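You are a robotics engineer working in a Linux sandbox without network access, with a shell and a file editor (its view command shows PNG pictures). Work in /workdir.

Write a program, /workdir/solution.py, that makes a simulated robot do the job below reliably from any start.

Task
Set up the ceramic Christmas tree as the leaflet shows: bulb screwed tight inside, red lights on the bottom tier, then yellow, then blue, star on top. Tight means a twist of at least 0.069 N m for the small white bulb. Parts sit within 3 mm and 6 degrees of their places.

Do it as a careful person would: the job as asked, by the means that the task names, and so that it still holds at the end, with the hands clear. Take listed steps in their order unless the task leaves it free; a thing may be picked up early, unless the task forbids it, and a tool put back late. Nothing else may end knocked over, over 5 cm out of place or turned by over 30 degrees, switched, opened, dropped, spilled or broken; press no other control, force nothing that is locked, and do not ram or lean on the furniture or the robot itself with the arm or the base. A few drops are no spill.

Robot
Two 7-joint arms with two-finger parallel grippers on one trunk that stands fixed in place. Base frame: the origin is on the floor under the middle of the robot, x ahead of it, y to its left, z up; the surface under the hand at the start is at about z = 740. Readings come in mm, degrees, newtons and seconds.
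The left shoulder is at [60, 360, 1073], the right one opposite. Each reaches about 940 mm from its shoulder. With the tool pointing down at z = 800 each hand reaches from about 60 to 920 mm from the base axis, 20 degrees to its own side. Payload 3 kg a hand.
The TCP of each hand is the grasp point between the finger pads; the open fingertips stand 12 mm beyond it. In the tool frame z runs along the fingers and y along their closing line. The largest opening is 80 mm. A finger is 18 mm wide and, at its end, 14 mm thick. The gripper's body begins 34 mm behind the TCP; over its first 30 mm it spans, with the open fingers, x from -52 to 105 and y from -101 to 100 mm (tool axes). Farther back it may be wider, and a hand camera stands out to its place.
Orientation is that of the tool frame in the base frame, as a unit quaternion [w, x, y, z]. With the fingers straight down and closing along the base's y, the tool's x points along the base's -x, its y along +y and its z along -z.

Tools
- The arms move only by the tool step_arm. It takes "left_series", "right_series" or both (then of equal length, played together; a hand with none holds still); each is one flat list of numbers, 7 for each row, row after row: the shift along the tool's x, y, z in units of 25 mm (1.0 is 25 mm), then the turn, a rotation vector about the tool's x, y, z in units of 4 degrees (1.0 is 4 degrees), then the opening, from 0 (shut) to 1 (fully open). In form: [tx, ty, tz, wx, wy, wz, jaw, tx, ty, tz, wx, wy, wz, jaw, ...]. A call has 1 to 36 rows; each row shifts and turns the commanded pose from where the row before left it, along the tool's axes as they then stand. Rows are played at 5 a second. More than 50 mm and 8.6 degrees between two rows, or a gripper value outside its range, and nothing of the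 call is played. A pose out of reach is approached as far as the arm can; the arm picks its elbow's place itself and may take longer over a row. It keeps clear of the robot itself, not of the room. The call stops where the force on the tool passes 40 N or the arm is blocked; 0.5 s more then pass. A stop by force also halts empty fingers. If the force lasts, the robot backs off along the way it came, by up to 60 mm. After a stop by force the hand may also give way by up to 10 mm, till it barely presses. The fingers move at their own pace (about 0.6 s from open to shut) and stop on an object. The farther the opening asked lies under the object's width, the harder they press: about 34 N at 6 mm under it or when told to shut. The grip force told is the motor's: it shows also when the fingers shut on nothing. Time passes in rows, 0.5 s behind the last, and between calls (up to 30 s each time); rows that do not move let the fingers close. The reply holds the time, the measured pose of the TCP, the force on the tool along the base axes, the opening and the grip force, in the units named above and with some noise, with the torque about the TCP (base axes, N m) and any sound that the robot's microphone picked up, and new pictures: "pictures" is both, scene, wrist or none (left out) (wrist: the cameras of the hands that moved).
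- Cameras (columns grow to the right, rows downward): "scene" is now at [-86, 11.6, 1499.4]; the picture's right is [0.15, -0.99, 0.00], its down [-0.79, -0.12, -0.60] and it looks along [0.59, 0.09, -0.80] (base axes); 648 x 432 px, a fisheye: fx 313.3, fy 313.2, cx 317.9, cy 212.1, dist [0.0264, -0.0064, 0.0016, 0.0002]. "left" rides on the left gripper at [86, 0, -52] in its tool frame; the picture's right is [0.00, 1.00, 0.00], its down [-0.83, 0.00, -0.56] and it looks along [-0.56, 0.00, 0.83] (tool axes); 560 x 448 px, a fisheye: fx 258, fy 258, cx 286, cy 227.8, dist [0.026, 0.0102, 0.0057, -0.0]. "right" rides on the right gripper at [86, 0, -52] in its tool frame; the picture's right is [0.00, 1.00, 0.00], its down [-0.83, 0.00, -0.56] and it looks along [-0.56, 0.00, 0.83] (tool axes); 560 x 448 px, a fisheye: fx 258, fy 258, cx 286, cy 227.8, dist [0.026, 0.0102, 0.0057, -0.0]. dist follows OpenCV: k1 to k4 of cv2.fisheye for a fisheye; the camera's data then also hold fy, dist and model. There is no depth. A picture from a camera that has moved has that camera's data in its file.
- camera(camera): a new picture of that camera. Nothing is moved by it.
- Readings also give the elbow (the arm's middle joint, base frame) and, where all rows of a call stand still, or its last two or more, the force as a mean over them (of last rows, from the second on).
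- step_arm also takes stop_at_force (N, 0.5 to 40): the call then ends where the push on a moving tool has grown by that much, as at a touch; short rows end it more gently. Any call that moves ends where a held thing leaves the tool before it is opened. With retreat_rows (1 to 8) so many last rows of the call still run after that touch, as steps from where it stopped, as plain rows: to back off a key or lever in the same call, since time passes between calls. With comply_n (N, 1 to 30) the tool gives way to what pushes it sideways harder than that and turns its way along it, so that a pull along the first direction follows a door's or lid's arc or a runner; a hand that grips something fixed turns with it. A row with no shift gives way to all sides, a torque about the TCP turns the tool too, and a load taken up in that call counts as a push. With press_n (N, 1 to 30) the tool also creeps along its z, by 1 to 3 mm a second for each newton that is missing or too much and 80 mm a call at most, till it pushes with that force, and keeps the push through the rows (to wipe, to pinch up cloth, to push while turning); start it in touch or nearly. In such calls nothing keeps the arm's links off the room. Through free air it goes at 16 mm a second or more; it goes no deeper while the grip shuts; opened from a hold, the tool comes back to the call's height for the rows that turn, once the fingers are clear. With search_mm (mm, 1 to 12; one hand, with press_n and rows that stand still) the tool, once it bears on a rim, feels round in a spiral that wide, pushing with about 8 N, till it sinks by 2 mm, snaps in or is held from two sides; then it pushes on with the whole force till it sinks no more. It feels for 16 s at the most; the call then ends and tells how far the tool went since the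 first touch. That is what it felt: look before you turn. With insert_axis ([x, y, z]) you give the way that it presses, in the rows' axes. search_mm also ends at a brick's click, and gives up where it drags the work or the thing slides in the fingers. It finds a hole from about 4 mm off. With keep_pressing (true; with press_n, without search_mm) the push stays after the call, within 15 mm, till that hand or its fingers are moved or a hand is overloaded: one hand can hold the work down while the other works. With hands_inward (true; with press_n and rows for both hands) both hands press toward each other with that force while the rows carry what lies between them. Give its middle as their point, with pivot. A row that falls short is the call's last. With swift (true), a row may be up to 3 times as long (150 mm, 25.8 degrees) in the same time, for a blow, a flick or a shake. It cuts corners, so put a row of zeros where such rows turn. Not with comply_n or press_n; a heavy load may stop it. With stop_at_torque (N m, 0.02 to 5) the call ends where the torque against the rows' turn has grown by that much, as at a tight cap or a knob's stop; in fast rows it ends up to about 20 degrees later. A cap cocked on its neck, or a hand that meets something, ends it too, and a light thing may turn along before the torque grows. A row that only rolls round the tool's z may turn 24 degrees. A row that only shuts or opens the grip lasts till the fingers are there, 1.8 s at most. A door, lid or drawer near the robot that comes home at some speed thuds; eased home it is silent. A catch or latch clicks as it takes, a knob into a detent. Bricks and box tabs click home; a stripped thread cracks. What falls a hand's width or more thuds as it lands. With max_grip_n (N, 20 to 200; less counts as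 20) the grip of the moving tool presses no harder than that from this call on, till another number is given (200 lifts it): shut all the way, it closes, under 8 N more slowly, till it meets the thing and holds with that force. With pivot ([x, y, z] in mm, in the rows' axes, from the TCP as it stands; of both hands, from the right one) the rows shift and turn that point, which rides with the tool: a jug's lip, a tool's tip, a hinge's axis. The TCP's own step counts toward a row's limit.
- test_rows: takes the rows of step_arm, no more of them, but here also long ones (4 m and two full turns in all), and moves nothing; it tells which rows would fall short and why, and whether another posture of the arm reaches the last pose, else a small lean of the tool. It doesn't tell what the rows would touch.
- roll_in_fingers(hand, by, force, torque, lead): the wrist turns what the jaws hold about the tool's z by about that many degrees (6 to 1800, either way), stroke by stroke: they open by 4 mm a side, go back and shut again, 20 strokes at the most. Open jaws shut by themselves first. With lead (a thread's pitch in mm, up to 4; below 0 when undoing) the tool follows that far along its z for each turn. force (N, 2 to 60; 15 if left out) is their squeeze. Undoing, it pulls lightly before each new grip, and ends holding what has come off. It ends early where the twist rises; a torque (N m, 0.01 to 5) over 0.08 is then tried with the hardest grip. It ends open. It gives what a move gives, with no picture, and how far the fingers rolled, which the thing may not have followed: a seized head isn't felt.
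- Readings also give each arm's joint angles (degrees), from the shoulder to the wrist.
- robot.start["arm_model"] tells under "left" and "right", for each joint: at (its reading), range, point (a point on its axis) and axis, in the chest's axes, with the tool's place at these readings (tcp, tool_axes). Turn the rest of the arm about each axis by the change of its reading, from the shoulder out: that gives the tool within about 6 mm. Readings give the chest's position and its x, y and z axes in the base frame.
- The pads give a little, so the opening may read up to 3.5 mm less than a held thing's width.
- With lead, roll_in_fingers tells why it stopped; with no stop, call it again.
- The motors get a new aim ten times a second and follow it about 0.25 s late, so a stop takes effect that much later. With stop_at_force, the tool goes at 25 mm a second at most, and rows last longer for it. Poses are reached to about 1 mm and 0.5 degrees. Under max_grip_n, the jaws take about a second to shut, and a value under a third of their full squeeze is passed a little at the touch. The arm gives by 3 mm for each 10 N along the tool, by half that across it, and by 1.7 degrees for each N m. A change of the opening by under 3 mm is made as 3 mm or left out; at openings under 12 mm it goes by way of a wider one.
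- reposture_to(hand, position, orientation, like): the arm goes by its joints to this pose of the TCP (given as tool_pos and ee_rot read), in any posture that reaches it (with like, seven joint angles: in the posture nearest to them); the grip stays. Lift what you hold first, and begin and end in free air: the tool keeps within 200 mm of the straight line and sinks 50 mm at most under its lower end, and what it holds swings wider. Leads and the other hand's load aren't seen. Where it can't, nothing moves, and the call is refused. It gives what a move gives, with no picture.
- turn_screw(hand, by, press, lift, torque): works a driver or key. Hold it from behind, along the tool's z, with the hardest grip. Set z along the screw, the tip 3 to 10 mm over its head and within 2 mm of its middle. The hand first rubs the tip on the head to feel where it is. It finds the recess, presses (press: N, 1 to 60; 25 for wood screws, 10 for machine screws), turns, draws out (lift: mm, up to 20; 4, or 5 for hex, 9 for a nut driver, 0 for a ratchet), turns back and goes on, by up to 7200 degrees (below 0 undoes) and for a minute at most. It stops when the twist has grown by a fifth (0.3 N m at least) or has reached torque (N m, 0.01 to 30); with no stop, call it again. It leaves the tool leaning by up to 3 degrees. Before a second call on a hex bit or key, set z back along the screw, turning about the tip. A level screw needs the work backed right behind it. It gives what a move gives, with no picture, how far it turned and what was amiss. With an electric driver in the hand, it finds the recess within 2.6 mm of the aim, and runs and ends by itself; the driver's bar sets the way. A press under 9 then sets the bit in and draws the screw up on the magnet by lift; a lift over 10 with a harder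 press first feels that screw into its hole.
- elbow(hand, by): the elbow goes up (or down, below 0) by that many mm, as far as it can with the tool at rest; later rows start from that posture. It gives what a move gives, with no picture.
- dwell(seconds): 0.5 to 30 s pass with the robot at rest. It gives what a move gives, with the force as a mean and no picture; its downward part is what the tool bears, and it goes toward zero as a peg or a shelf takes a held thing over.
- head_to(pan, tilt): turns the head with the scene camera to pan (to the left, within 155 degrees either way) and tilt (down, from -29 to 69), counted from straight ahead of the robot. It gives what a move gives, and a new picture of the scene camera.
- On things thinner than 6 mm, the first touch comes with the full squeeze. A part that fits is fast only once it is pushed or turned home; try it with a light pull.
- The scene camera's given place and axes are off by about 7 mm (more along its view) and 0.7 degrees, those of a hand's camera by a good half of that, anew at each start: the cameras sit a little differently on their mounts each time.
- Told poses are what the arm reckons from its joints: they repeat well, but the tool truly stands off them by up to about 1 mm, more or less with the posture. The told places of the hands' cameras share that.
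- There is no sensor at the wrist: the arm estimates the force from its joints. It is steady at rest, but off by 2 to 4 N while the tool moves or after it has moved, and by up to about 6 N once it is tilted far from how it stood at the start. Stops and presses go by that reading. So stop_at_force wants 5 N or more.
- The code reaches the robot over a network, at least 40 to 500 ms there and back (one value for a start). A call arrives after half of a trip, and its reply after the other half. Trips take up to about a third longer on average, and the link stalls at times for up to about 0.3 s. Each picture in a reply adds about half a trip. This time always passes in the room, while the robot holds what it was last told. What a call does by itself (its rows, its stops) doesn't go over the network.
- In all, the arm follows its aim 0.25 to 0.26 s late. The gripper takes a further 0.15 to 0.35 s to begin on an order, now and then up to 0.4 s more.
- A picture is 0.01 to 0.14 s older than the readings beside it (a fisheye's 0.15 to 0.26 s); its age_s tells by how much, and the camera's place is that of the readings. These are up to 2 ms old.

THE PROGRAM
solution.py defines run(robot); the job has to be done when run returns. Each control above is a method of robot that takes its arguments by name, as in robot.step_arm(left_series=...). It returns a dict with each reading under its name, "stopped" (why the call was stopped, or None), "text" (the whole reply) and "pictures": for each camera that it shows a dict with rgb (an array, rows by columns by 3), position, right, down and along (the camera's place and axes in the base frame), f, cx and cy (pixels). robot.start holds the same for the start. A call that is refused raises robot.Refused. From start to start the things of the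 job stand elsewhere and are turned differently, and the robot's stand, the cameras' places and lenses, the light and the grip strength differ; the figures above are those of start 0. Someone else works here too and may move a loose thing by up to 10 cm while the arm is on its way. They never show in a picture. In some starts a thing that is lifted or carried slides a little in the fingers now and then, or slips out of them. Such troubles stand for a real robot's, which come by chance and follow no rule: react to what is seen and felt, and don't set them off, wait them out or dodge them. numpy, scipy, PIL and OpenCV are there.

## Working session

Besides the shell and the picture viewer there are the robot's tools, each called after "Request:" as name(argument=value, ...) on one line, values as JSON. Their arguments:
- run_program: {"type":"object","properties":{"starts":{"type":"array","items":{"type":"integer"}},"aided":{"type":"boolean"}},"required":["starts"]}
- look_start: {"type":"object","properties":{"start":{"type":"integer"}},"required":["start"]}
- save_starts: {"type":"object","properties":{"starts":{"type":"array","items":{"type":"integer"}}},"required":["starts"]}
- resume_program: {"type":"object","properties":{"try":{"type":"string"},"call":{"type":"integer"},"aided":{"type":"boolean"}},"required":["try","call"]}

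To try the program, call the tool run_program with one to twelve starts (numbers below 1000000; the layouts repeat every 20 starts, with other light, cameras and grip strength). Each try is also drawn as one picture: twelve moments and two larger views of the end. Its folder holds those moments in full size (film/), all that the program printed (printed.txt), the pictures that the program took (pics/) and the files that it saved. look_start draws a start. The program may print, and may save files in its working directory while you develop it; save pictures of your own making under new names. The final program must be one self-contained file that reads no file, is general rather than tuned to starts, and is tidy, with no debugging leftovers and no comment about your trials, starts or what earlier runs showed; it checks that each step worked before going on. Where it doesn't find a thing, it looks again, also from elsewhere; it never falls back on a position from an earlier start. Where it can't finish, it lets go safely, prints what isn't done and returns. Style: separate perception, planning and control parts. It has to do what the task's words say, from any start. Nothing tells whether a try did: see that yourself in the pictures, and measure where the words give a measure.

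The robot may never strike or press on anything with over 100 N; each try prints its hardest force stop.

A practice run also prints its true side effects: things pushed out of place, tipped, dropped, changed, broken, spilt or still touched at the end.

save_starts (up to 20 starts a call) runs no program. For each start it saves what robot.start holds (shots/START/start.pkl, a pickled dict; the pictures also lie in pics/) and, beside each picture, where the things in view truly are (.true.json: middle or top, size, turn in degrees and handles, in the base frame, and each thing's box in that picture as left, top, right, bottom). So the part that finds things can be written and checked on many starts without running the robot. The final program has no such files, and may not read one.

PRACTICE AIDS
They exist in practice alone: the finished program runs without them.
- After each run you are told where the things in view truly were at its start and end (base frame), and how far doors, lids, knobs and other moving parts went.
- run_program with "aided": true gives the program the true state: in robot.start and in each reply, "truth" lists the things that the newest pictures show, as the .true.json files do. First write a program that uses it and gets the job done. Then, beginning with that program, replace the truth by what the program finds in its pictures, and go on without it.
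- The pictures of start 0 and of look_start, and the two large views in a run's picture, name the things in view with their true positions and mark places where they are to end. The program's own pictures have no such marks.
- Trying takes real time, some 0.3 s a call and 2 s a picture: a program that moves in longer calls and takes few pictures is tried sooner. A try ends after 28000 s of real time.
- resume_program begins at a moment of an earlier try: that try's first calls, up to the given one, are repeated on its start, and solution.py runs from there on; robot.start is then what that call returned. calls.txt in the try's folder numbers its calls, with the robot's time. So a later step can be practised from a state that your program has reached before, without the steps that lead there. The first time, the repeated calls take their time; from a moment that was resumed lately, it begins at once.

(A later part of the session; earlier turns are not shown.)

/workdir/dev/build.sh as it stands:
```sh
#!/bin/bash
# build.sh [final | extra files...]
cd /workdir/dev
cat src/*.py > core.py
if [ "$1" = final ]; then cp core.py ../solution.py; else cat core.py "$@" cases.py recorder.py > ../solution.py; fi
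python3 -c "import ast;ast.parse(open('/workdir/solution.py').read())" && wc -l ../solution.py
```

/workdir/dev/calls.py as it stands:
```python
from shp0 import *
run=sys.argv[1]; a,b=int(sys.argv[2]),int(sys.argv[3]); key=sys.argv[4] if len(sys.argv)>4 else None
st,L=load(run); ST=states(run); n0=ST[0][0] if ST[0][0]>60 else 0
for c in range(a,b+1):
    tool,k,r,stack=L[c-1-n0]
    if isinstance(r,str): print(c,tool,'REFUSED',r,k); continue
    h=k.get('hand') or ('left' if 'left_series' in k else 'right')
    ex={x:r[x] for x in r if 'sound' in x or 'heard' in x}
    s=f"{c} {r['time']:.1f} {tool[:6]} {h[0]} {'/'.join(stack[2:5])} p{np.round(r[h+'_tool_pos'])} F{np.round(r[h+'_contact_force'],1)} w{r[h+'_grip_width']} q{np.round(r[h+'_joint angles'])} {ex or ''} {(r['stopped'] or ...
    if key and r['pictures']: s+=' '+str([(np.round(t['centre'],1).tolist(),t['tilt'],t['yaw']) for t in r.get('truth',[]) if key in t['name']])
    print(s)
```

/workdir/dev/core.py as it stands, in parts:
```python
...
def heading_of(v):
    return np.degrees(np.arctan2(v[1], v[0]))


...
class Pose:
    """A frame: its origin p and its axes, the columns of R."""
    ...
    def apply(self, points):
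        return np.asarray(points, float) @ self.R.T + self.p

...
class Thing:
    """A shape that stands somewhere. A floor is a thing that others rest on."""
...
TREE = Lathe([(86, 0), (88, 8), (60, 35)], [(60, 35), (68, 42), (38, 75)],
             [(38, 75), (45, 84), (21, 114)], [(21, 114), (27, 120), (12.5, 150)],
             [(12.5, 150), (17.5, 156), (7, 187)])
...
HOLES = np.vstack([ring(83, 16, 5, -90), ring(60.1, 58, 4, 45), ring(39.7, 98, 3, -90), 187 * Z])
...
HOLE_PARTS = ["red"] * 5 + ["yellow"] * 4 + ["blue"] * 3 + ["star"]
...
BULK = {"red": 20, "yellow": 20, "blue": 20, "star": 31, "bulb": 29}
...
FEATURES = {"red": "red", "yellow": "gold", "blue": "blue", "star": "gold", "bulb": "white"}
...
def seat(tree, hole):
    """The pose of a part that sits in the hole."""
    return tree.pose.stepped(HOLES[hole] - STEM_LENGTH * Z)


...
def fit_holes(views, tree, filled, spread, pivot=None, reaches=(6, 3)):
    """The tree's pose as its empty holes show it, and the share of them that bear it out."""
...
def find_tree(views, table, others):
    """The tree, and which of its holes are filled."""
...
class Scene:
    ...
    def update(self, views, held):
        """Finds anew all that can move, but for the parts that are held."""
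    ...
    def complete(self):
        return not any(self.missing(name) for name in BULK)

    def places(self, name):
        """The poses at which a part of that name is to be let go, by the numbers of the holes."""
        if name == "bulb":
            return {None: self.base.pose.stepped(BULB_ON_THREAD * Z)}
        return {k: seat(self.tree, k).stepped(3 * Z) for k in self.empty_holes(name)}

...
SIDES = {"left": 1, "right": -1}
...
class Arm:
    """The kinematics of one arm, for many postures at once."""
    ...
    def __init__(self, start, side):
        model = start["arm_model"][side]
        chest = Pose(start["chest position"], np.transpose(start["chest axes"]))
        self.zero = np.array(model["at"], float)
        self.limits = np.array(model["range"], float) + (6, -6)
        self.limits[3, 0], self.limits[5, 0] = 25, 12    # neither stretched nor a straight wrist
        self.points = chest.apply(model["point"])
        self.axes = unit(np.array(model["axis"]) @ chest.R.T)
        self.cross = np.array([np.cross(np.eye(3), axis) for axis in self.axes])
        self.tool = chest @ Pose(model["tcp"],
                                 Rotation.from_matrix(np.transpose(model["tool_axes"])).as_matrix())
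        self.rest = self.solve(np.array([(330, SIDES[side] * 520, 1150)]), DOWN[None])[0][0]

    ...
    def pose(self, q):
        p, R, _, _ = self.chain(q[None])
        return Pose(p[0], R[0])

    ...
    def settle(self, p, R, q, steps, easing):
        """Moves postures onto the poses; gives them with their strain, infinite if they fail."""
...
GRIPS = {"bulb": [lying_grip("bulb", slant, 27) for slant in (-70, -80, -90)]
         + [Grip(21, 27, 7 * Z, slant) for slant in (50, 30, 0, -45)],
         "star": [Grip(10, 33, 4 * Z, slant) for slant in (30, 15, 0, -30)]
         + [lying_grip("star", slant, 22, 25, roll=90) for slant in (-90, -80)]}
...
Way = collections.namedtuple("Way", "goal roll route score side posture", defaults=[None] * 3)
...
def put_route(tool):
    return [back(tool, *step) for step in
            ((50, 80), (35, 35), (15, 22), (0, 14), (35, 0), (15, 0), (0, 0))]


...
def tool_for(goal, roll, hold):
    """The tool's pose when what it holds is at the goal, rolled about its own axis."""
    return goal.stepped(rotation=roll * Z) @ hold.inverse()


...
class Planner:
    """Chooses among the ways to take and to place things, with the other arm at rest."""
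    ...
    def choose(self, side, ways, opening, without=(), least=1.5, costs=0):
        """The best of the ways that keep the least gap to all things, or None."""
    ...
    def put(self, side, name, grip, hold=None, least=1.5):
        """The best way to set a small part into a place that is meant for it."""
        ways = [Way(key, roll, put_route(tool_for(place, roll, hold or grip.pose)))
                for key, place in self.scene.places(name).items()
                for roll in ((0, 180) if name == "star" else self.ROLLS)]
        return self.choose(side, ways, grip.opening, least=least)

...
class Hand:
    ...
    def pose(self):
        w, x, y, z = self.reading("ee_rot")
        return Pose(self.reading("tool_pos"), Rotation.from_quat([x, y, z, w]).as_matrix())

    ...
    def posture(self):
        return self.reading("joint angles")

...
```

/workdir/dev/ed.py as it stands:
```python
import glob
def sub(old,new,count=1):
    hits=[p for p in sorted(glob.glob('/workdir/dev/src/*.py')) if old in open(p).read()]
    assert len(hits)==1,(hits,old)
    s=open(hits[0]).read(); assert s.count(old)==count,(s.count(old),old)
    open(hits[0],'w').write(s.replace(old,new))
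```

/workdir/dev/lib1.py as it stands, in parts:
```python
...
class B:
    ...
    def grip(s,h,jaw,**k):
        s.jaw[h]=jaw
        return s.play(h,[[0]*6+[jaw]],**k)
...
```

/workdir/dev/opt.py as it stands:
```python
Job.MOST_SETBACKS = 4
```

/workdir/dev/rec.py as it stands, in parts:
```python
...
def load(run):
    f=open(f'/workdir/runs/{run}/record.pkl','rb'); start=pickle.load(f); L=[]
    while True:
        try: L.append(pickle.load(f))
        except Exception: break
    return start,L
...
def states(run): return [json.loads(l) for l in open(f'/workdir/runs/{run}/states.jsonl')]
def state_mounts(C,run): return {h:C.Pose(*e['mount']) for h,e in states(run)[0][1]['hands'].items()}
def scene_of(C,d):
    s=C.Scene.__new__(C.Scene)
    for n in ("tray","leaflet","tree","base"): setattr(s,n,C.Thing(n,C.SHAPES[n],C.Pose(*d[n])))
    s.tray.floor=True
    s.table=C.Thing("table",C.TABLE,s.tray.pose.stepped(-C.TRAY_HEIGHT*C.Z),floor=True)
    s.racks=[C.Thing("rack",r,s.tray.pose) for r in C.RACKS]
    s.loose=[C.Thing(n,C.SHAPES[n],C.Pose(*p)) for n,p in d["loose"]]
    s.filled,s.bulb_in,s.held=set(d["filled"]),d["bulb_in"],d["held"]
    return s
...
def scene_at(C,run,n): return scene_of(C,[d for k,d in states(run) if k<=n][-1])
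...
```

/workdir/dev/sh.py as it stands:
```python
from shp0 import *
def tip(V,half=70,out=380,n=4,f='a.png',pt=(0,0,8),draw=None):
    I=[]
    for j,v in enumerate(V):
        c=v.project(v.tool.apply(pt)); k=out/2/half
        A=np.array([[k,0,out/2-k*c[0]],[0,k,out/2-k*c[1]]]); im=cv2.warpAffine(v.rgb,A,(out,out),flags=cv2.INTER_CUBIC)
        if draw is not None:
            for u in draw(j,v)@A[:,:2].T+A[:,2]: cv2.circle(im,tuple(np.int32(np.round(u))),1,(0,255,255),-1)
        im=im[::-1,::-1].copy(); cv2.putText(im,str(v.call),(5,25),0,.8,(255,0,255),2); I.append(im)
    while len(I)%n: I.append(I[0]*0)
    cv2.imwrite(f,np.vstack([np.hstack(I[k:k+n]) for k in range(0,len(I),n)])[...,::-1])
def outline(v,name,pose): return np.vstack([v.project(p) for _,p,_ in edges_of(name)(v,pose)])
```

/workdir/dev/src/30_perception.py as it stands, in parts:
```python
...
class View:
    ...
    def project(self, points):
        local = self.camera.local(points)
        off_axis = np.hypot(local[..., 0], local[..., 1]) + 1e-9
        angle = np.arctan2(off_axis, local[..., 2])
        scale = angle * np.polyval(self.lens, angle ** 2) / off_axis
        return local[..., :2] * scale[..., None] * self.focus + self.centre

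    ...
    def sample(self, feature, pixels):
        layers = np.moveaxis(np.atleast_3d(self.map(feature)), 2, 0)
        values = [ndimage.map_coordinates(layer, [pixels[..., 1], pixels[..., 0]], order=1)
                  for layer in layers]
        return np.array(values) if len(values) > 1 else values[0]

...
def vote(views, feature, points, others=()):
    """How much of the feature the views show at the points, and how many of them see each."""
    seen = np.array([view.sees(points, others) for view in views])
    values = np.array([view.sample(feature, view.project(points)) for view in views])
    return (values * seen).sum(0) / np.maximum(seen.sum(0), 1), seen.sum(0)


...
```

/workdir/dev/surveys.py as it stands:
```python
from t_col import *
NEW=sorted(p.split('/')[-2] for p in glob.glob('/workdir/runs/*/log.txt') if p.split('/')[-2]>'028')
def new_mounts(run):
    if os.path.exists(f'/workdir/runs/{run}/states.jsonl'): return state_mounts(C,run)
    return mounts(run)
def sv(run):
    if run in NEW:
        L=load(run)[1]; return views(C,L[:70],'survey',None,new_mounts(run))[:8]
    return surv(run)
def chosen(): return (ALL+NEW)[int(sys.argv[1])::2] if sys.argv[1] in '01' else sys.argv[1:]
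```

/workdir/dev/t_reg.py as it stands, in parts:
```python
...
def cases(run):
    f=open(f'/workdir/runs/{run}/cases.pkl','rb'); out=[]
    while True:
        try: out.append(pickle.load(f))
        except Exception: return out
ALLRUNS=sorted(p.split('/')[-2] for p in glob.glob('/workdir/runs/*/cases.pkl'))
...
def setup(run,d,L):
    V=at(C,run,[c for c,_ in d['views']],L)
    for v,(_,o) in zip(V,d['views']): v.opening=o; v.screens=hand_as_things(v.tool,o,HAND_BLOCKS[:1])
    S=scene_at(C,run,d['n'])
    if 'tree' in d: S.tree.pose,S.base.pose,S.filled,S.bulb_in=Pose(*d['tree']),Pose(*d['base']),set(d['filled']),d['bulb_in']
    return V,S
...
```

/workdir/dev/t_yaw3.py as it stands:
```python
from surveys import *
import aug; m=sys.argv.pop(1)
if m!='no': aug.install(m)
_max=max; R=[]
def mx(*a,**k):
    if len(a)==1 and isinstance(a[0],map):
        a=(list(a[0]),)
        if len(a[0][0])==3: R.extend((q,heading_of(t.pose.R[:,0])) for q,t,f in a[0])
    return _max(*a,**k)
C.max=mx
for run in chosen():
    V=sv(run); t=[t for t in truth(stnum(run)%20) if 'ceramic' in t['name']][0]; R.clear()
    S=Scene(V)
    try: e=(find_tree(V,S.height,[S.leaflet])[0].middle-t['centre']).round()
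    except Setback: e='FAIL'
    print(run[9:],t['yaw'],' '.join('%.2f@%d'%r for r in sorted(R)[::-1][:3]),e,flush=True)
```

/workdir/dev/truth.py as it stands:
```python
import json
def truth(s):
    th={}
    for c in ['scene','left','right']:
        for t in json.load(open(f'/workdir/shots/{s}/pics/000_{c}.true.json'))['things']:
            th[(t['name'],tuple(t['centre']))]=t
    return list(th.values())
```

```bash
cd /workdir/dev; python3 - <<'EOF'
from ed import sub
sub('''        collars = [view.sample("collar", view.project(pose.apply(HOLES[holes_in_sight(view, tree)])))
                   for view in views]
        tree.pose, quality = fit_holes(views, tree, filled, (3, 3, 2, 0.5, 0.5, 2))
        quality = max(quality, np.concatenate([*collars, [0]]).mean())
''','''        collars = [view.sample("collar", view.project(pose.apply(HOLES[[k]])))
                   for view in views for k in holes_in_sight(view, tree) if k not in filled]
        tree.pose, holes = fit_holes(views, tree, filled, (3, 3, 2, 0.5, 0.5, 2))
        quality = 0.25 * holes + 0.75 * np.mean(collars or 0)
''')
sub("    if quality < 0.58:","    if quality < 0.45:")
EOF
./build.sh devlog.py opt.py
export OMP_NUM_THREADS=1 OPENBLAS_NUM_THREADS=1
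(python3 t_yaw3.py warm 1 > o1.txt 2>&1 & python3 t_yaw3.py no 1 > o2.txt 2>&1; wait); paste o1.txt o2.txt
cat > t_late.py <<'EOF'
"""later surveys of recorded runs"""
from t_reg import *
import re
for run in sys.argv[1:] or ALLRUNS:
    L=load(run)[1]; ms=state_mounts(C,run); V=views(C,L,'survey',None,ms); groups=[]
    for v in V:
        if groups and v.call-groups[-1][-1].call<7: groups[-1].append(v)
        else: groups.append([v])
    for g in groups[1:4]:
        S=scene_at(C,run,g[0].call); old=len(S.filled); t0=time.time()
        try: S.update(g[:8],[]); print(run,g[0].call,len(g),'filled',old,len(S.filled),'loose',len(S.loose),S.tree.pose.p.round(1),'%.0f'%heading_of(S.tree.pose.R[:,0]),S.tree_seated,S.complete(),'%.0fs'%(time.time()-t0),flush=True)
        except Setback as e: print(run,g[0].call,e)
EOF
python3 t_late.py 019_start20 019_start22 026_start22 026_start38 028_start50 029_start46
```

```text
2297 ../solution.py
21 -101.0 0.87@-101 0.65@80 0.61@-11 [2. 1. 1.]	21 -101.0 0.89@-100 0.64@78 0.56@-11 [2. 0. 1.]
23 97.0 0.91@96 0.67@-83 0.61@-173 [-2. -0.  2.]	23 97.0 0.82@96 0.59@-83 0.53@-47 [-2. -0.  2.]
30 66.0 0.93@66 0.65@-115 0.63@-24 [-2.  1.  1.]	30 66.0 0.92@65 0.65@-114 0.63@-24 [-2.  1.  1.]
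32 102.0 0.86@101 0.67@-78 0.51@-169 [-3. -1.  4.]	32 102.0 0.75@101 0.58@-77 0.43@-114 [-3. -1.  3.]
34 59.0 0.88@59 0.61@149 0.59@-30 [-2.  1.  2.]	34 59.0 0.84@59 0.55@149 0.54@-30 [-2.  1.  1.]
37 -89.0 0.90@-88 0.66@-179 0.64@91 [2. 0. 1.]	37 -89.0 0.81@-88 0.60@-178 0.57@91 [2. 1. 1.]
25 -169.0 0.88@-168 0.67@11 0.63@101 [-1. -0.  2.]	25 -169.0 0.82@-168 0.62@11 0.45@-24 [-1. -0.  2.]
28 89.0 0.86@88 0.64@-91 0.60@178 [-3. -1.  1.]	28 89.0 0.85@88 0.61@-91 0.57@178 [-3. -1.  1.]
35 25.0 0.87@24 0.72@-154 0.64@115 [-0.  3.  1.]	35 25.0 0.93@24 0.73@-155 0.64@115 [0. 3. 1.]
38 -104.0 0.93@-104 0.70@75 0.62@165 [ 1. -1.  2.]	38 -104.0 0.89@-103 0.65@75 0.57@166 [ 1. -1.  2.]
58 -104.0 0.89@-103 0.68@76 0.61@-13 [2. 1. 1.]	58 -104.0 0.85@-103 0.62@76 0.55@166 [2. 1. 1.]
55 25.0 0.79@25 0.69@-155 0.60@115 [-2.  2.  1.]	55 25.0 0.84@24 0.67@-155 0.58@114 [-2.  2.  1.]
019_start20 605 8 filled 9 9 loose 3 [553.6  -8.9 783. ] -14 True False 5s
019_start20 789 8 filled 11 11 loose 1 [552.3  -8.6 783. ] -13 True False 4s
019_start20 850 8 filled 12 13 loose 0 [551.7  -8.8 783.2] -12 True True 1s
019_start22 527 8 filled 8 8 loose 4 [657.2 209.9 783.8] 102 True False 6s
019_start22 618 8 filled 9 9 loose 4 [656.9 210.8 784.3] 102 True True 5s
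019_start22 660 19 filled 9 4 loose 6 [677.4 217.4 780.7] 95 True False 10s
026_start22 589 8 filled 12 13 loose 0 [656.2 207.3 783.7] 114 True True 1s
026_start38 325 32 filled 4 4 loose 9 [576.3  51.8 782.9] -65 True True 17s
028_start50 557 20 filled 12 12 loose 1 [692.   49.  784.3] -99 True True 4s
028_start50 630 8 filled 12 12 loose 1 [691.7  49.  783.8] -99 True True 4s
028_start50 666 20 filled 12 11 loose 1 [694.1  49.8 783.9] -100 True False 4s
029_start46 496 8 filled 12 13 loose 0 [494.1 101.5 784.3] 0 True True 1s
```

```bash
cd /workdir/dev; cat > v5.py <<'EOF'
from t_reg import *
for run,n in (('028_start50',557),('028_start50',666),('029_start46',496),('026_start22',589),('019_start20',850)):
    L=load(run)[1]; ms=state_mounts(C,run); V=[v for v in views(C,L,'survey',None,ms) if v.call>=n][:8]
    S=scene_at(C,run,n); old=S.tree; S.update(V,[])
    for tree in (old,S.tree):
        print(run,n,tree.pose.p.round(1),'%.1f'%heading_of(tree.pose.R[:,0]),' '.join('%.2f/%d'%tuple(np.ravel(vote(V,FEATURES[p],seat(tree,k).apply([BULK[p]*Z]),[tree]))) for k,p in enumerate(HOLE_PARTS)))
EOF
python3 v5.py
```

```text
028_start50 557 [692.2  48.4 783.4] -98.0 0.99/8 0.96/7 1.00/3 0.50/4 0.79/5 1.00/4 0.69/3 0.98/6 1.00/7 1.00/6 0.99/5 1.00/3 0.00/1
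028_start50 557 [692.   49.  784.3] -99.0 1.00/8 0.98/7 1.00/3 0.67/3 0.78/5 1.00/4 0.67/3 1.00/6 1.00/7 1.00/6 1.00/5 1.00/3 0.00/1
028_start50 666 [691.7  49.  783.8] -99.0 1.00/8 0.99/7 1.00/4 0.50/4 0.80/5 1.00/4 0.70/3 1.00/6 1.00/7 1.00/6 1.00/5 1.00/3 0.00/1
028_start50 666 [694.1  49.8 783.9] -99.6 0.94/8 0.90/7 1.00/4 0.55/4 0.93/4 1.00/4 0.67/3 1.00/6 1.00/7 1.00/6 1.00/5 1.00/3 0.00/1
029_start46 496 [495.7 101.2 784.5] 0.1 1.00/6 0.86/7 1.00/5 1.00/5 0.83/6 0.99/5 1.00/5 1.00/6 1.00/6 1.00/4 1.00/5 1.00/5 1.00/2
029_start46 496 [494.1 101.5 784.3] 0.0 1.00/6 0.86/7 0.99/5 1.00/5 0.83/6 0.89/5 1.00/5 1.00/6 1.00/6 1.00/4 1.00/5 1.00/5 1.00/2
026_start22 589 [656.6 210.1 784. ] 115.5 0.50/4 1.00/3 1.00/6 0.99/7 0.97/5 1.00/5 0.94/7 0.67/3 1.00/3 0.99/4 0.97/5 1.00/3 0.88/2
026_start22 589 [656.2 207.3 783.7] 114.0 0.51/4 1.00/3 1.00/6 1.00/7 1.00/5 1.00/5 1.00/7 1.00/3 0.67/3 0.81/4 0.93/5 1.00/4 0.94/2
019_start20 850 [553.   -9.4 784.1] -13.0 1.00/5 0.93/6 0.98/6 1.00/5 1.00/8 1.00/6 1.00/6 1.00/7 1.00/5 0.98/5 0.83/5 1.00/5 1.00/2
019_start20 850 [551.7  -8.8 783.2] -12.0 1.00/5 0.84/6 0.86/6 1.00/5 1.00/8 1.00/6 0.96/6 1.00/7 1.00/5 0.99/5 0.80/5 0.97/5 1.00/2
```

```bash
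cd /workdir/dev; python3 - <<'EOF'
from ed import sub
sub('''def find_tree(views, table, others):
    """The tree, and which of its holes are filled."""
    def refined(pose):
        tree = Thing("tree", TREE, pose)
        filled = {k for k, part in enumerate(HOLE_PARTS) if vote(
            views, FEATURES[part], seat(tree, k).apply([BULK[part] * Z]), [tree])[0] > 0.5}
''','''def find_tree(views, table, others, filled_before):
    """The tree, and which of its holes are filled."""
    def is_filled(tree, k):
        part = HOLE_PARTS[k]
        share, count = vote(views, FEATURES[part], seat(tree, k).apply([BULK[part] * Z]), [tree])
        return share > 0.42 or k in filled_before and (share > 0.2 or count == 0)

    def refined(pose):
        tree = Thing("tree", TREE, pose)
        filled = {k for k in range(len(HOLES)) if is_filled(tree, k)}
''')
sub("find_tree(views, self.height, [self.leaflet])","find_tree(views, self.height, [self.leaflet], self.filled)")
EOF
sed -i 's/\[S.leaflet\])/[S.leaflet],set())/' t_yaw3.py; ./build.sh devlog.py opt.py; python3 t_late.py 019_start22 028_start50 029_start46
```

```text
2301 ../solution.py
019_start22 527 8 filled 8 8 loose 4 [657.2 209.9 783.8] 102 True False 6s
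019_start22 618 8 filled 9 9 loose 4 [656.9 210.8 784.3] 102 True True 5s
019_start22 660 19 filled 9 6 loose 5 [677.9 218.4 781.4] 95 True False 9s
028_start50 557 20 filled 12 12 loose 1 [692.   49.  784.3] -99 True True 4s
028_start50 630 8 filled 12 12 loose 1 [691.7  49.  783.8] -99 True True 4s
028_start50 666 20 filled 12 12 loose 1 [691.5  48.7 783.9] -99 True True 4s
029_start46 496 8 filled 12 13 loose 0 [494.1 101.5 784.3] 0 True True 1s
```

Request:
run_program(starts=[75,57], aided=true)

```text
start 75: the program ran to its end; ended at 1109 s after 608 calls; force stops 0; side effects: none; picture: runs/030_start75/film.png
truly, at the start (base frame, mm): tree base middle [625.0, 86.0, 770.0], turned 7.0 degrees; ceramic tree middle [632.0, 301.0, 842.0], turned 25.0 degrees; red peg light middle [633.0, -201.0, 766.0], turned -137.0 degrees; red peg light middle [541.0, -59.0, 766.0], turned -168.0 degrees; red peg light middle [682.0, -163.0, 766.0], turned 8.0 degrees; red peg light middle [633.0, -10.0, 766.0], turned 125.0 degrees; red peg light middle [447.0, -271.0, 757.0], turned 126.0 degrees; yellow peg light middle [487.0, 11.0, 766.0], turned 146.0 degrees; yellow peg light middle [579.0, -28.0, 766.0], turned 177.0 degrees; yellow peg light middle [503.0, 139.0, 766.0], turned -101.0 degrees; yellow peg light middle [756.0, -244.0, 746.0], turned -90.0 degrees; blue peg light middle [613.0, -109.0, 766.0], turned 114.0 degrees; blue peg light middle [730.0, -195.0, 757.0], turned 81.0 degrees; blue peg light middle [686.0, -67.0, 766.0], turned 121.0 degrees; orange star middle [640.0, -265.0, 780.0], turned -90.0 degrees; small white bulb middle [403.0, 259.0, 750.0], turned 17.0 degrees
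truly, at the end (base frame, mm): tree base middle [622.0, 85.0, 770.0], turned 7.0 degrees; ceramic tree middle [620.0, 85.0, 876.0], turned -75.0 degrees; red peg light middle [673.0, 150.0, 805.0], turned 178.0 degrees; red peg light middle [618.0, 2.0, 805.0], turned -77.0 degrees; red peg light middle [576.0, 154.0, 805.0], turned -156.0 degrees; red peg light middle [699.0, 56.0, 805.0], turned -174.0 degrees; red peg light middle [541.0, 63.0, 805.0], turned -26.0 degrees; yellow peg light middle [570.0, 115.0, 847.0], turned 74.0 degrees; yellow peg light middle [673.0, 55.0, 847.0], turned -109.0 degrees; yellow peg light middle [591.0, 33.0, 847.0], turned -23.0 degrees; yellow peg light middle [651.0, 137.0, 847.0], turned -85.0 degrees; blue peg light middle [583.0, 75.0, 887.0], turned -50.0 degrees; blue peg light middle [650.0, 57.0, 887.0], turned 142.0 degrees; blue peg light middle [631.0, 124.0, 887.0], turned -73.0 degrees; orange star middle [621.0, 85.0, 987.0], turned -75.0 degrees
Looking again: the tree is not where it was.
real 2515 s, cpu 67 s

start 57: the program ran to its end; ended at 1467 s after 642 calls; force stops 0; side effects: none; picture: runs/030_start57/film.png
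truly, at the start (base frame, mm): tree base middle [506.0, -14.0, 770.0], turned 171.0 degrees; ceramic tree middle [598.0, 202.0, 842.0], turned -89.0 degrees; red peg light middle [698.0, -402.0, 766.0], turned -126.0 degrees; red peg light middle [725.0, -199.0, 766.0], turned 22.0 degrees; red peg light middle [625.0, -306.0, 766.0], turned -27.0 degrees; red peg light middle [620.0, -180.0, 766.0], turned -130.0 degrees; red peg light middle [427.0, -302.0, 746.0], turned -64.0 degrees; yellow peg light middle [689.0, -129.0, 766.0], turned -48.0 degrees; yellow peg light middle [697.0, -171.0, 766.0], turned -68.0 degrees; yellow peg light middle [715.0, -232.0, 766.0], turned 109.0 degrees; yellow peg light middle [473.0, -257.0, 766.0], turned -104.0 degrees; blue peg light middle [611.0, 83.0, 766.0], turned -4.0 degrees; blue peg light middle [690.0, 42.0, 766.0], turned 174.0 degrees; blue peg light middle [741.0, -79.0, 747.0], turned 105.0 degrees; orange star middle [652.0, -372.0, 780.0], turned -89.0 degrees; small white bulb middle [561.0, 362.0, 759.0], turned -8.0 degrees
truly, at the end (base frame, mm): tree base middle [507.0, -14.0, 770.0], turned 171.0 degrees; ceramic tree middle [506.0, -13.0, 876.0], turned -128.0 degrees; red peg light middle [590.0, -16.0, 805.0], turned -59.0 degrees; red peg light middle [442.0, 38.0, 805.0], turned -77.0 degrees; red peg light middle [439.0, -60.0, 805.0], turned 114.0 degrees; red peg light middle [531.0, -94.0, 805.0], turned -19.0 degrees; red peg light middle [536.0, 64.0, 805.0], turned 159.0 degrees; yellow peg light middle [447.0, -21.0, 847.0], turned -117.0 degrees; yellow peg light middle [515.0, -73.0, 847.0], turned 74.0 degrees; yellow peg light middle [567.0, -6.0, 847.0], turned -18.0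 degrees; yellow peg light middle [500.0, 46.0, 847.0], turned 171.0 degrees; blue peg light middle [545.0, 1.0, 887.0], turned -26.0 degrees; blue peg light middle [502.0, -53.0, 887.0], turned -12.0 degrees; blue peg light middle [476.0, 11.0, 887.0], turned 52.0 degrees; orange star middle [507.0, -13.0, 987.0], turned 53.0 degrees
Looking again: the fingers didn't get hold of the tree part.
real 3098 s, cpu 81 s
```

```bash
cd /workdir; uptime; for r in 030_start75 030_start57; do grep -E "TAKE|!!|CARRY|SURVEY|STATION|ASIDE|stopped" runs/$r/log.txt | cut -c1-100; grep -B8 -A3 '!!' runs/$r/log.txt | cut -c1-110; echo; done
```

```text
 19:06:45 up  9:15,  0 users,  load average: 0.00, 0.00, 0.00
  20    37 SURVEY
  44    73 TAKE bulb left g3 (402,258,751) t89 s-1.8
  66   139  STATION
 105   271    stopped: the twist at the wrist rose to the torque asked for
 109   281 TAKE red right g3 (632,-11,767) t0 s-0.2
 122   305  ASIDE
 132   321 CARRY tree left (630,301,749) (622,84,783) turn-40
 154   366 TAKE red left g1 (632,-202,766) t0 s-0.4
 178   401 TAKE red left g0 (416,-86,757) t0 s-0.6
 202   440 TAKE red right g0 (447,-272,757) t0 s-0.2
 228   481 TAKE red right g1 (541,-60,766) t0 s-3.6
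 257   526 TAKE red right g0 (681,-163,766) t0 s-0.3
 281   561 TAKE yellow right g5 (756,-245,745) t79 s-0.2
 288   573 TAKE yellow right g6 (757,-244,746) t90 s-2.0
 308   602  STATION
 339   657 TAKE yellow left g1 (579,-29,766) t0 s-1.9
 369   708 TAKE yellow left g0 (486,9,766) t0 s-1.6
 395   748 TAKE yellow right g0 (503,138,766) t0 s-1.0
 423   794 TAKE blue right g0 (612,-110,766) t0 s-2.9
 445   828 TAKE blue right g0 (686,-67,766) t0 s-1.0
 470   866 CARRY tree left (623,84,783) (623,84,783) turn-60
 489   902 !! the tree is not where it was q0.25
 491   906 SURVEY
 515   947 TAKE blue right g0 (728,-195,759) t0 s-0.4
 537   988 TAKE star left g0 (639,-266,779) t0 s-0.6
 559  1026  STATION
 584  1073 SURVEY
 470   866    accepted 11 q0.85
 470   866 CARRY tree left (623,84,783) (623,84,783) turn-60
 477   883    refind tree d(-2.2,-0.5,-0.3) t0.0 q1.00 err(-0.1,-0.1,0.4) tt0
 478   885    refind tree d(0.8,1.3,-0.1) t0.0 q0.75 err(0.8,1.2,0.3) tt0
 480   888    feel short (0.1,-0.1,-0.8) dF(-0.3,-0.6,1.0)
 481   890    grasp w34.9 off(0.4,0.0,-0.8) a0.1
 484   895    tree in hand (2.4,5.1,0.4,1.7,-0.8,0.2) q1.00
 486   897    feel short (0.3,-0.2,5.0) dF(-0.9,0.2,8.5)
 489   902 !! the tree is not where it was q0.25
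 491   906 SURVEY
 515   947    tray (591.6,93.6,748.9) tree (621.6,82.9,784.3) base (621.8,82.7,750.3) loose 2 filled 11
 515   947 TAKE blue right g0 (728,-195,759) t0 s-0.4

  20    47 SURVEY
  44    94 TAKE bulb left g33 (561,362,761) t85 s-1.0
  55   143  ASIDE
  68   170 TAKE bulb left g0 (351,263,751) t90 s-1.5
 110   331    stopped: the twist at the wrist rose to the torque asked for
 114   338 CARRY tree left (600,203,749) (506,-14,783) turn0
 126   368 !! the fingers didn't get hold of the tree part q0.50
 130   377 SURVEY
 154   426 CARRY tree left (632,248,749) (507,-14,783) turn-40
 172   495 TAKE red left g5 (427,-302,746) t90 s-0.4
 196   546 TAKE red right g1 (621,-180,764) t0 s-3.8
 225   603 TAKE red right g7 (727,-199,764) t0 s-0.9
 250   656 TAKE red right g0 (699,-402,763) t0 s-0.3
 273   702 TAKE red right g0 (625,-306,764) t0 s-3.6
 293   743  STATION
 324   810  STATION
 327   816 !! reposture_to was refused: it found no way there; nothing moved q1.00
 358   890 TAKE yellow right g1 (715,-232,764) t0 s-0.5
 383   944  STATION
 410  1003 TAKE yellow left g0 (473,-257,764) t0 s-0.8
 438  1060 TAKE yellow right g0 (699,-171,763) t0 s-0.9
 464  1113 TAKE yellow right g1 (689,-129,763) t0 s-0.3
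 489  1157 TAKE blue left g0 (611,84,767) t0 s-0.2
 512  1203 TAKE blue left g0 (690,44,767) t0 s-0.5
 539  1255 TAKE blue right g36 (740,-80,747) t91 s-0.3
 552  1286  ASIDE
 562  1308 TAKE blue right g4 (412,-335,746) t90 s-3.0
 591  1364 TAKE star right g0 (651,-372,779) t0 s-0.3
 617  1418 SURVEY
 110   331    stopped: the twist at the wrist rose to the torque asked for
 110   331    roll 32.0 2
 113   337    feel short (-0.1,0.2,5.9) dF(-0.6,0.2,0.5)
 114   338 CARRY tree left (600,203,749) (506,-14,783) turn0
 121   356    refind base d(0.5,-0.9,0.2) t0.0 q0.97 err(-0.2,-0.0,0.4) tt0
 122   359    refind tree d(-0.8,0.3,0.8) t0.1 q1.00 err(1.7,1.3,1.2) tt0
 123   361    refind tree d(-0.0,0.0,0.0) t0.1 q0.50 err(-29.3,-43.7,1.2) tt0
 125   366    feel short (-0.0,-0.0,-1.0) dF(0.1,0.3,0.7)
 126   368 !! the fingers didn't get hold of the tree part q0.50
 128   372    feel short (-0.6,0.3,-0.1) dF(0.7,-0.6,-2.1)
 130   377 SURVEY
 154   426    tray (594.2,-13.1,749.5) tree (632.0,248.2,749.4) base (506.8,-14.3,749.1) loose 13 filled 0
--
 289   736    follow (-0.5,0.0,-0.1) q0.92
 291   739    feel short (-7.7,-1.9,40.4) dF(0.5,-0.3,1.0)
 293   743  STATION
 311   781    hold change (0.3,-0.1,-0.4,0.0,0.7,-0.0) q0.91
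 320   804    refind tree d(0.2,-0.2,-0.0) t0.0 q1.00 err(1.6,-1.6,1.0) tt0
 320   804    follow (-0.4,0.1,-0.1) q0.92
 322   807    feel short (-10.4,-3.3,50.1) dF(-0.8,0.1,0.0)
 324   810  STATION
 327   816 !! reposture_to was refused: it found no way there; nothing moved q1.00
 342   854    hold change (0.3,-0.2,-0.4,-0.2,0.5,0.0) q0.87
 351   877    refind tree d(-0.4,-0.2,0.0) t0.0 q1.00 err(1.2,-1.8,1.0) tt0
 351   877    follow (-0.4,0.1,-0.0) q0.90
```

```bash
cd /workdir/dev; python3 calls.py 030_start57 286 293 | cut -c1-190; python3 calls.py 030_start57 318 323 | cut -c1-190; python3 - <<'EOF'
from rec import *
L=load('030_start57')[1]
for n in (290,291,322): print(n,L[n-1][2]['text'][:700],'\n')
EOF
awk '$1>=351 && $1<=358' ../runs/030_start57/log.txt
```

```text
286 728.1 repost r call/reposture/swing p[ 590. -168.  936.] F[-1.7  0.3  0.6] w10.9 q[-47.  29.  71. 128. -64.  46. -57.]  
287 732.1 step_a r call/play/move p[411. -70. 942.] F[-1.2 -1.4  0.3] w10.9 q[-86.  13. 118. 153. -82.  16.  86.]  
288 733.6 step_a r call/play/move p[411. -70. 942.] F[-1.5 -1.3  0.4] w10.9 q[-86.  13. 118. 153. -82.  16.  85.]  
289 735.8 step_a r call/play/move p[417. -67. 884.] F[-1.5  0.7  0.2] w10.9 q[-101.   -9.  132.  144. -107.   -1.  120.]  
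290 737.7 step_a r call/play/move p[424. -64. 866.] F[-1.7 -1.   0.8] w10.9 q[-133.  -10.  165.  142. -109.    3.  120.]  
291 739.4 step_a r call/play/feel p[426. -63. 859.] F[-1.2 -1.3  1.8] w10.9 q[-134.  -12.  165.  141. -109.    3.  120.]  
292 740.7 step_a r call/play/move p[428. -62. 856.] F[-1.1 -1.5  1.1] w10.9 q[-133.  -13.  164.  141. -108.    3.  119.]  
293 742.9 step_a r call/play/move p[411. -70. 941.] F[-1.7 -1.7 -1.5] w10.9 q[-109.    8.  141.  154.  -74.   10.   82.]  
318 799.7 step_a r call/play/move p[409. -71. 942.] F[-0.5 -0.5 -0.2] w10.9 q[-79.  17. 112. 153. -86.  20.  88.]  
319 801.3 step_a r call/play/move p[410. -70. 942.] F[-0.6 -0.6 -0.4] w10.9 q[-79.  17. 111. 153. -85.  20.  88.]  
320 803.8 step_a r call/play/move p[417. -68. 884.] F[-1.5 -0.5  0.5] w10.9 q[-112.   -8.  143.  145. -107.    1.  118.]  
321 805.6 step_a r call/play/move p[420. -66. 876.] F[-1.8 -0.9 -0.3] w10.9 q[-132.   -8.  163.  144. -109.    4.  120.]  
322 807.3 step_a r call/play/feel p[423. -65. 869.] F[-2.6 -0.8 -0.3] w10.9 q[-132.  -10.  164.  143. -109.    4.  120.]  
323 808.7 step_a r call/play/move p[424. -64. 864.] F[-1.6 -0.8  1.2] w10.9 q[-132.  -11.  164.  142. -108.    4.  119.]  
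290 time: 737.7
left_tool_pos: [330.4, 520.0, 1150.5]
left_ee_rot: [-0.002, 0.0, 1.0, 0.0]
left_contact_force: [-0.9, -0.4, 1.2]
left_ft_torque: [0.11, 0.01, -0.03]
left_grip_width: 20.8
left_finger_force: 0.0
left_joint angles: [-16.4, -46.1, -10.8, 146.6, -7.9, 79.2, -22.5]
left_elbow: [-109.0, 326.0, 1351.1]
right_tool_pos: [423.6, -63.6, 866.1]
right_ee_rot: [0.249, -0.174, 0.952, 0.045]
right_contact_force: [-1.7, -1.0, 0.8]
right_ft_torque: [0.18, -0.21, 0.16]
right_grip_width: 10.9
right_finger_force: 21.5
right_joint angles: [-133.4, -10.5, 164.7, 142.1, -109.1, 3.1, 119.8]
right_elbow: [169.0, -276.0, 1368.9]
right hand out of reach, approached as far as the arm can: row 3 (row 3: joint 

291 time: 739.4
left_tool_pos: [330.4, 520.1, 1150.4]
left_ee_rot: [-0.002, 0.0, 1.0, 0.0]
left_contact_force: [-0.7, 0.0, 1.2]
left_ft_torque: [0.07, 0.04, -0.03]
left_grip_width: 20.8
left_finger_force: 0.1
left_joint angles: [-16.4, -46.1, -10.8, 146.6, -7.9, 79.2, -22.5]
left_elbow: [-109.0, 326.0, 1351.1]
right_tool_pos: [426.1, -63.2, 859.0]
right_ee_rot: [0.245, -0.174, 0.953, 0.04]
right_contact_force: [-1.2, -1.3, 1.8]
right_ft_torque: [0.21, -0.11, 0.2]
right_grip_width: 10.9
right_finger_force: 20.9
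right_joint angles: [-133.5, -12.0, 164.8, 141.3, -108.9, 3.1, 119.8]
right_elbow: [173.9, -271.1, 1366.1]
right hand out of reach, approached as far as the arm can: row 4 (row 4: joint 3, 

322 time: 807.3
left_tool_pos: [330.1, 520.0, 1149.8]
left_ee_rot: [0.001, 0.001, 1.0, 0.002]
left_contact_force: [-1.5, -0.9, 2.1]
left_ft_torque: [0.16, -0.01, -0.06]
left_grip_width: 20.8
left_finger_force: 0.0
left_joint angles: [-17.2, -46.3, -10.1, 147.0, -7.6, 78.8, -22.9]
left_elbow: [-108.8, 322.9, 1350.1]
right_tool_pos: [422.6, -64.6, 868.8]
right_ee_rot: [0.255, -0.173, 0.951, 0.041]
right_contact_force: [-2.6, -0.8, -0.3]
right_ft_torque: [0.12, -0.3, 0.09]
right_grip_width: 10.9
right_finger_force: 20.2
right_joint angles: [-132.4, -9.7, 164.0, 142.7, -109.0, 3.9, 119.9]
right_elbow: [166.1, -277.9, 1371.4]
right hand out of reach, approached as far as the arm can: row 4 (row 4: jo 

 351   877    refind tree d(-0.4,-0.2,0.0) t0.0 q1.00 err(1.2,-1.8,1.0) tt0
 351   877    follow (-0.4,0.1,-0.0) q0.90
 353   881    feel short (0.4,-0.7,0.5) dF(1.6,0.1,-1.1)
 354   882    follow (0.1,-0.5,0.1) q0.68
 358   890    accepted 1 q1.00
 358   890 TAKE yellow right g1 (715,-232,764) t0 s-0.5
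```

```bash
cd /workdir/dev; cat > v6.py <<'EOF'
from t_reg import *
run='030_start75'; L=load(run)[1]
d=[d for d in cases(run) if d['n']==489][-1]; V,S=setup(run,d,L); W=at(C,run,[478,484],L)+V
print(d['prior'][0],heading_of(d['prior'][1][:,0]),Pose(*d['prior']).tilt,[ (t['name'],t['centre'],t['yaw'],t['tilt']) for v in W for t in v.reply['truth'] if 'tree' in t['name']])
I=[]
for v in W:
    im=v.rgb.copy()
    if v.call>484:
        for k,u in enumerate(v.project(Pose(*d['prior']).apply(HOLES))): cv2.circle(im,tuple(np.int32(np.round(u))),2,(255,0,255) if k not in d['filled'] else (0,255,255),-1)
    I.append(im[::-1,::-1])
cv2.imwrite('a.png',np.vstack([np.hstack(I[:2]),np.hstack(I[2:])])[...,::-1])
EOF
python3 v6.py; python3 calls.py 030_start75 481 489 | cut -c1-150
```

```text
[625.50324163  84.21862465 784.26326271] -75.27212008663979 0.7659697191588816 [('tree base', [622.0, 85.0, 770.0], 7.0, 0), ('ceramic tree', [621.0, 84.0, 876.0], -16.0, 0), ('christmas tree leaflet', [870.0, 52.0, 873.0], -92.0, 0), ('tree base', [622.0, 85.0, 770.0], 7.0, 0), ('ceramic tree', [622.0, 85.0, 880.0], -75.0, 0), ('christmas tree leaflet', [870.0, 52.0, 873.0], -92.0, 0), ('tree base', [622.0, 85.0, 770.0], 7.0, 0), ('ceramic tree', [620.0, 85.0, 876.0], -75.0, 0), ('christmas tree leaflet', [870.0, 52.0, 873.0], -92.0, 0), ('tree base', [622.0, 85.0, 770.0], 7.0, 0), ('ceramic tree', [620.0, 85.0, 876.0], -75.0, 0), ('christmas tree leaflet', [870.0, 52.0, 873.0], -92.0, 0)]
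481 890.0 step_a l call/play/set_opening p[622.  85. 938.] F[-2.   0.5 -0.9] w34.9 q[ 23.  22.   3. 109.  -1.  49. -19.]  
482 890.8 step_a l call/play/move p[622.  85. 940.] F[-0.9  0.8 -5.5] w34.9 q[ 23.  22.   3. 109.  -1.  49. -20.]  
483 893.8 step_a l call/play/move p[623.  84. 941.] F[-2.3  0.8 -5.8] w34.9 q[ 15.  22.  12. 109.  -6.  49. -75.]  
484 894.8 step_a l call/play/move p[623.  84. 941.] F[-3.2  0.8 -5.9] w34.9 q[ 15.  22.  12. 109.  -6.  50. -75.]  
485 895.6 step_a l call/play/move p[623.  84. 942.] F[ 0.   0.1 -4.3] w34.9 q[ 15.  23.  12. 108.  -6.  51. -75.]  
486 896.8 step_a l call/play/feel p[623.  84. 939.] F[-0.9  0.3  4.2] w34.7 q[ 15.  23.  12. 108.  -6.  51. -75.]  
487 898.0 step_a l call/play/set_opening p[622.  84. 936.] F[-1.1  0.4 -0.5] w43.7 q[ 15.  24.  12. 107.  -5.  52. -76.]  
488 899.8 step_a l call/play/move p[624.  84. 983.] F[-0.7 -0.6 -0.4] w43.7 q[ 14.  20.  13. 105.  -4.  58. -76.]  
489 902.1 step_a l call/play/move p[ 627.   83. 1048.] F[-1.8  1.  -1.5] w43.7 q[ 14.  17.  13. 100.  -4.  66. -76.]  
```

View /workdir/dev/a.png

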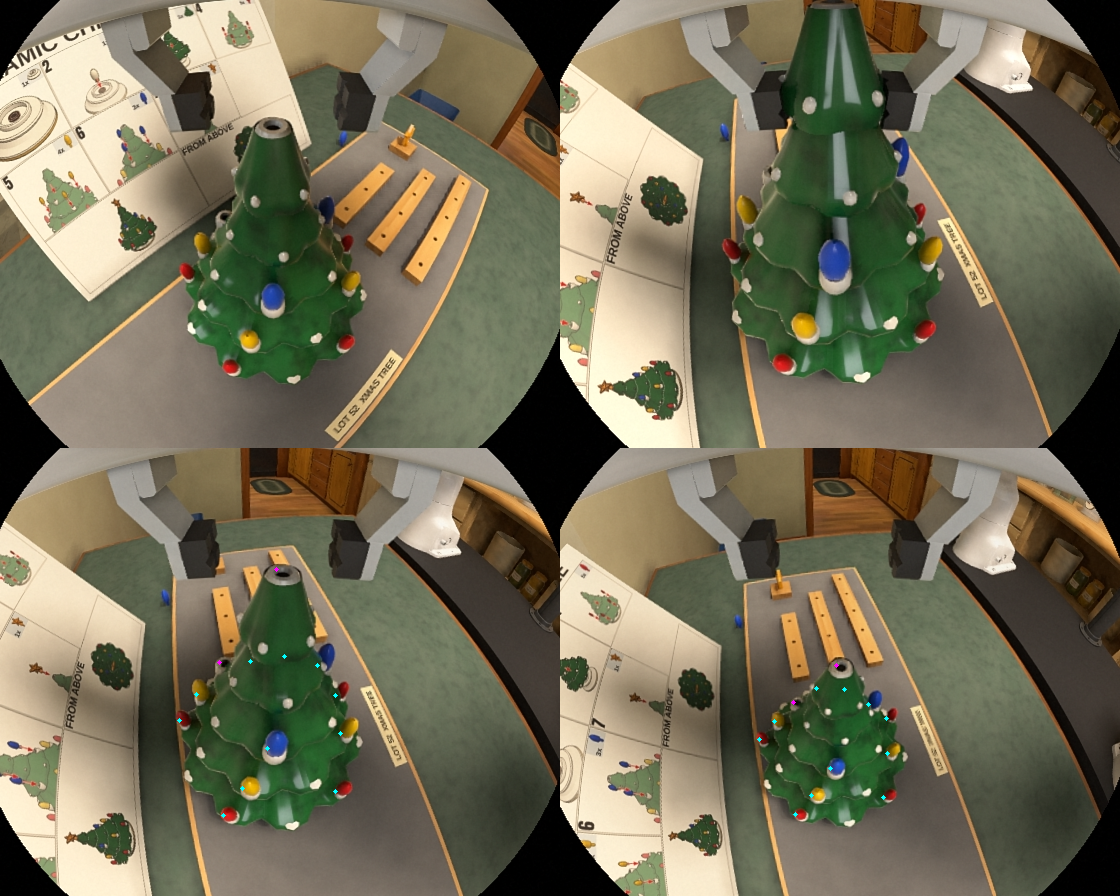

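```bash
cd /workdir/dev; cat > v7.py <<'EOF'
from t_reg import *
run='030_start57'; st,L=load(run); A={s:Arm(st,s) for s in SIDES}; print(st['arm_model']['right']['range'])
n,d=[x for x in states(run) if x[0]<=286][-1]; S=scene_of(C,d); name,p,g,hold=d['hands']['right']['load']; grip=GRIPS[name][g]
P=Planner(A,S); w=P.put('right',name,grip,Pose(*hold),0.3); print(n,w.score,w.roll,w.posture.round())
q=w.posture[None]
for pose in w.route[:4]+w.route[-1:]:
    q,c=A['right'].settle(pose.p[None],pose.R[None],q,8,0.0); print(pose.p.round(),q.round(),c.round(1))
for roll in range(0,360,15):
    ww=P.choose('right',[Way(0,roll,put_route(tool_for(S.places(name)[w.goal],roll,Pose(*hold))))],grip.opening,least=0.3)
    if ww: print(roll,round(ww.score,1),ww.posture.round())
print(L[289][2]['text'][690:1200])
import re
for r in ALLRUNS:
    LL=load(r)[1]; print(r,[i+1 for i,x in enumerate(LL) if not isinstance(x[2],str) and 'out of reach' in x[2]['text']])
EOF
python3 v7.py; python3 calls.py 030_start57 347 354 | cut -c1-150
```

```text
[[-164.0, 164.0], [-99.0, 99.0], [-164.0, 164.0], [6.0, 174.0], [-164.0, 164.0], [-33.0, 179.0], [-209.0, 119.0]]
347 865.1 repost r call/reposture/swing p[304. -43. 886.] F[-2.8  1.   0. ] w10.9 q[-42.  24.  87. 148. -19.  45. -21.]  
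348 868.5 step_a r call/play/move p[ 409.  -70. 1112.] F[-0.9 -1.  -0.2] w10.9 q[-102.   36.  146.  150.  -50.   42.   56.]  
349 870.1 repost r call/reposture/swing p[ 409.  -70. 1112.] F[-0.9 -1.6 -0.4] w10.9 q[-86.  45. 134. 148. -62.  52.  64.]  
350 872.0 step_a r call/play/move p[408. -72. 942.] F[-0.8 -0.3  1.1] w10.9 q[-80.  17. 113. 153. -85.  20.  88.]  
351 873.6 step_a r call/play/move p[409. -70. 942.] F[-1.4  0.3  1.2] w10.9 q[-80.  16. 112. 153. -85.  20.  88.]  
352 877.0 step_a r call/play/move p[416. -68. 884.] F[-0.8 -0.3 -0.1] w10.9 q[ -55.   62.   86.  152. -114.   59.   90.]  
353 879.3 step_a r call/play/move p[432. -62. 832.] F[-2.1 -0.9  0.8] w10.9 q[ -48.   65.   76.  147. -122.   59.   93.]  
354 881.2 step_a r call/play/feel p[432. -63. 819.] F[-0.5 -0.8 -0.3] w10.9 q[ -48.   66.   74.  147. -124.   58.   93.]  Traceback (most recent call last):
  File "/workdir/dev/v7.py", line 4, in <module>
    P=Planner(A,S); w=P.put('right',name,grip,Pose(*hold),0.3); print(n,w.score,w.roll,w.posture.round())
                      ~~~~~^^^^^^^^^^^^^^^^^^^^^^^^^^^^^^^^^^^
  File "/workdir/dev/core.py", line 1417, in put
    return self.choose(side, ways, grip.opening, least=least)
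           ~~~~~~~~~~~^^^^^^^^^^^^^^^^^^^^^^^^^^^^^^^^^^^^^^^
  File "/workdir/dev/core.py", line 1382, in choose
    scores -= np.add(costs, [self.drawback(way.route[-1]) for way in ways])
                             ~~~~~~~~~~~~~^^^^^^^^^^^^^^^
  File "/workdir/dev/core.py", line 1390, in drawback
    steps = (np.linalg.norm(tool.step_to(pose), axis=1) / (25, 35) for pose in self.scene.mishaps)
                                                                               ^^^^^^^^^^^^^^^^^^
AttributeError: 'Scene' object has no attribute 'mishaps'
```

```bash
cd /workdir/dev; grep -n "mishaps" shp0.py rec.py devlog.py synth.py t_surv.py; grep -ln "def scene_of" *.py; sed -i 's/    s.filled,s.bulb_in,s.held=set/    s.mishaps=[]; s.filled,s.bulb_in,s.held=set/' $(grep -l "def scene_of" *.py); python3 v7.py
```

```text
devlog.py:69:    s.mishaps = []; s.filled, s.bulb_in, s.held = set(d["filled"]), d["bulb_in"], d["held"]
synth.py:16:    S.loose=[]; S.held=[]; S.mishaps=[]
rec.py
[[-164.0, 164.0], [-99.0, 99.0], [-164.0, 164.0], [6.0, 174.0], [-164.0, 164.0], [-33.0, 179.0], [-209.0, 119.0]]
284 -4.776215077525497 150 [-79.  16. 111. 153. -84.  19.  86.]
[411. -70. 942.] [[-79.  16. 111. 153. -84.  19.  86.]] [3.4]
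[418. -67. 884.] [[ -92.   -9.  123.  145. -104.   12.  116.]] [inf]
[427. -63. 854.] [[-115.  -15.  147.  138. -126.   12. -219.]] [inf]
[434. -61. 833.] [[-126.  -18.  158.  135. -131.   12. -214.]] [inf]
[434. -61. 819.] [[-127.  -20.  158.  134. -137.   12. -208.]] [inf]
150 -4.8 [-79.  16. 111. 153. -84.  19.  86.]
180 -6.4 [-70.  36.  92. 153. -87.  18.  45.]
w 3: joint 3, 7 at its end (1 is at the shoulder); short by 12.0 mm and 1.0 degrees)
right joints allow a turn about the tool's z of: [0.0, -360.0]
chest position: [-0.0, -0.0, 1073.1]
chest axes: [[1.0, 0.0, 0.0001], [0.0, 1.0, 0.0], [-0.0001, 0.0, 1.0]]
head pan, tilt: [-22.3, 59.5]
019_start20 []
019_start22 []
026_start22 []
026_start38 []
028_start50 [143]
028_start58 []
029_start46 []
029_start55 []
030_start57 [290, 291, 292, 321, 322, 323]
030_start75 []
```

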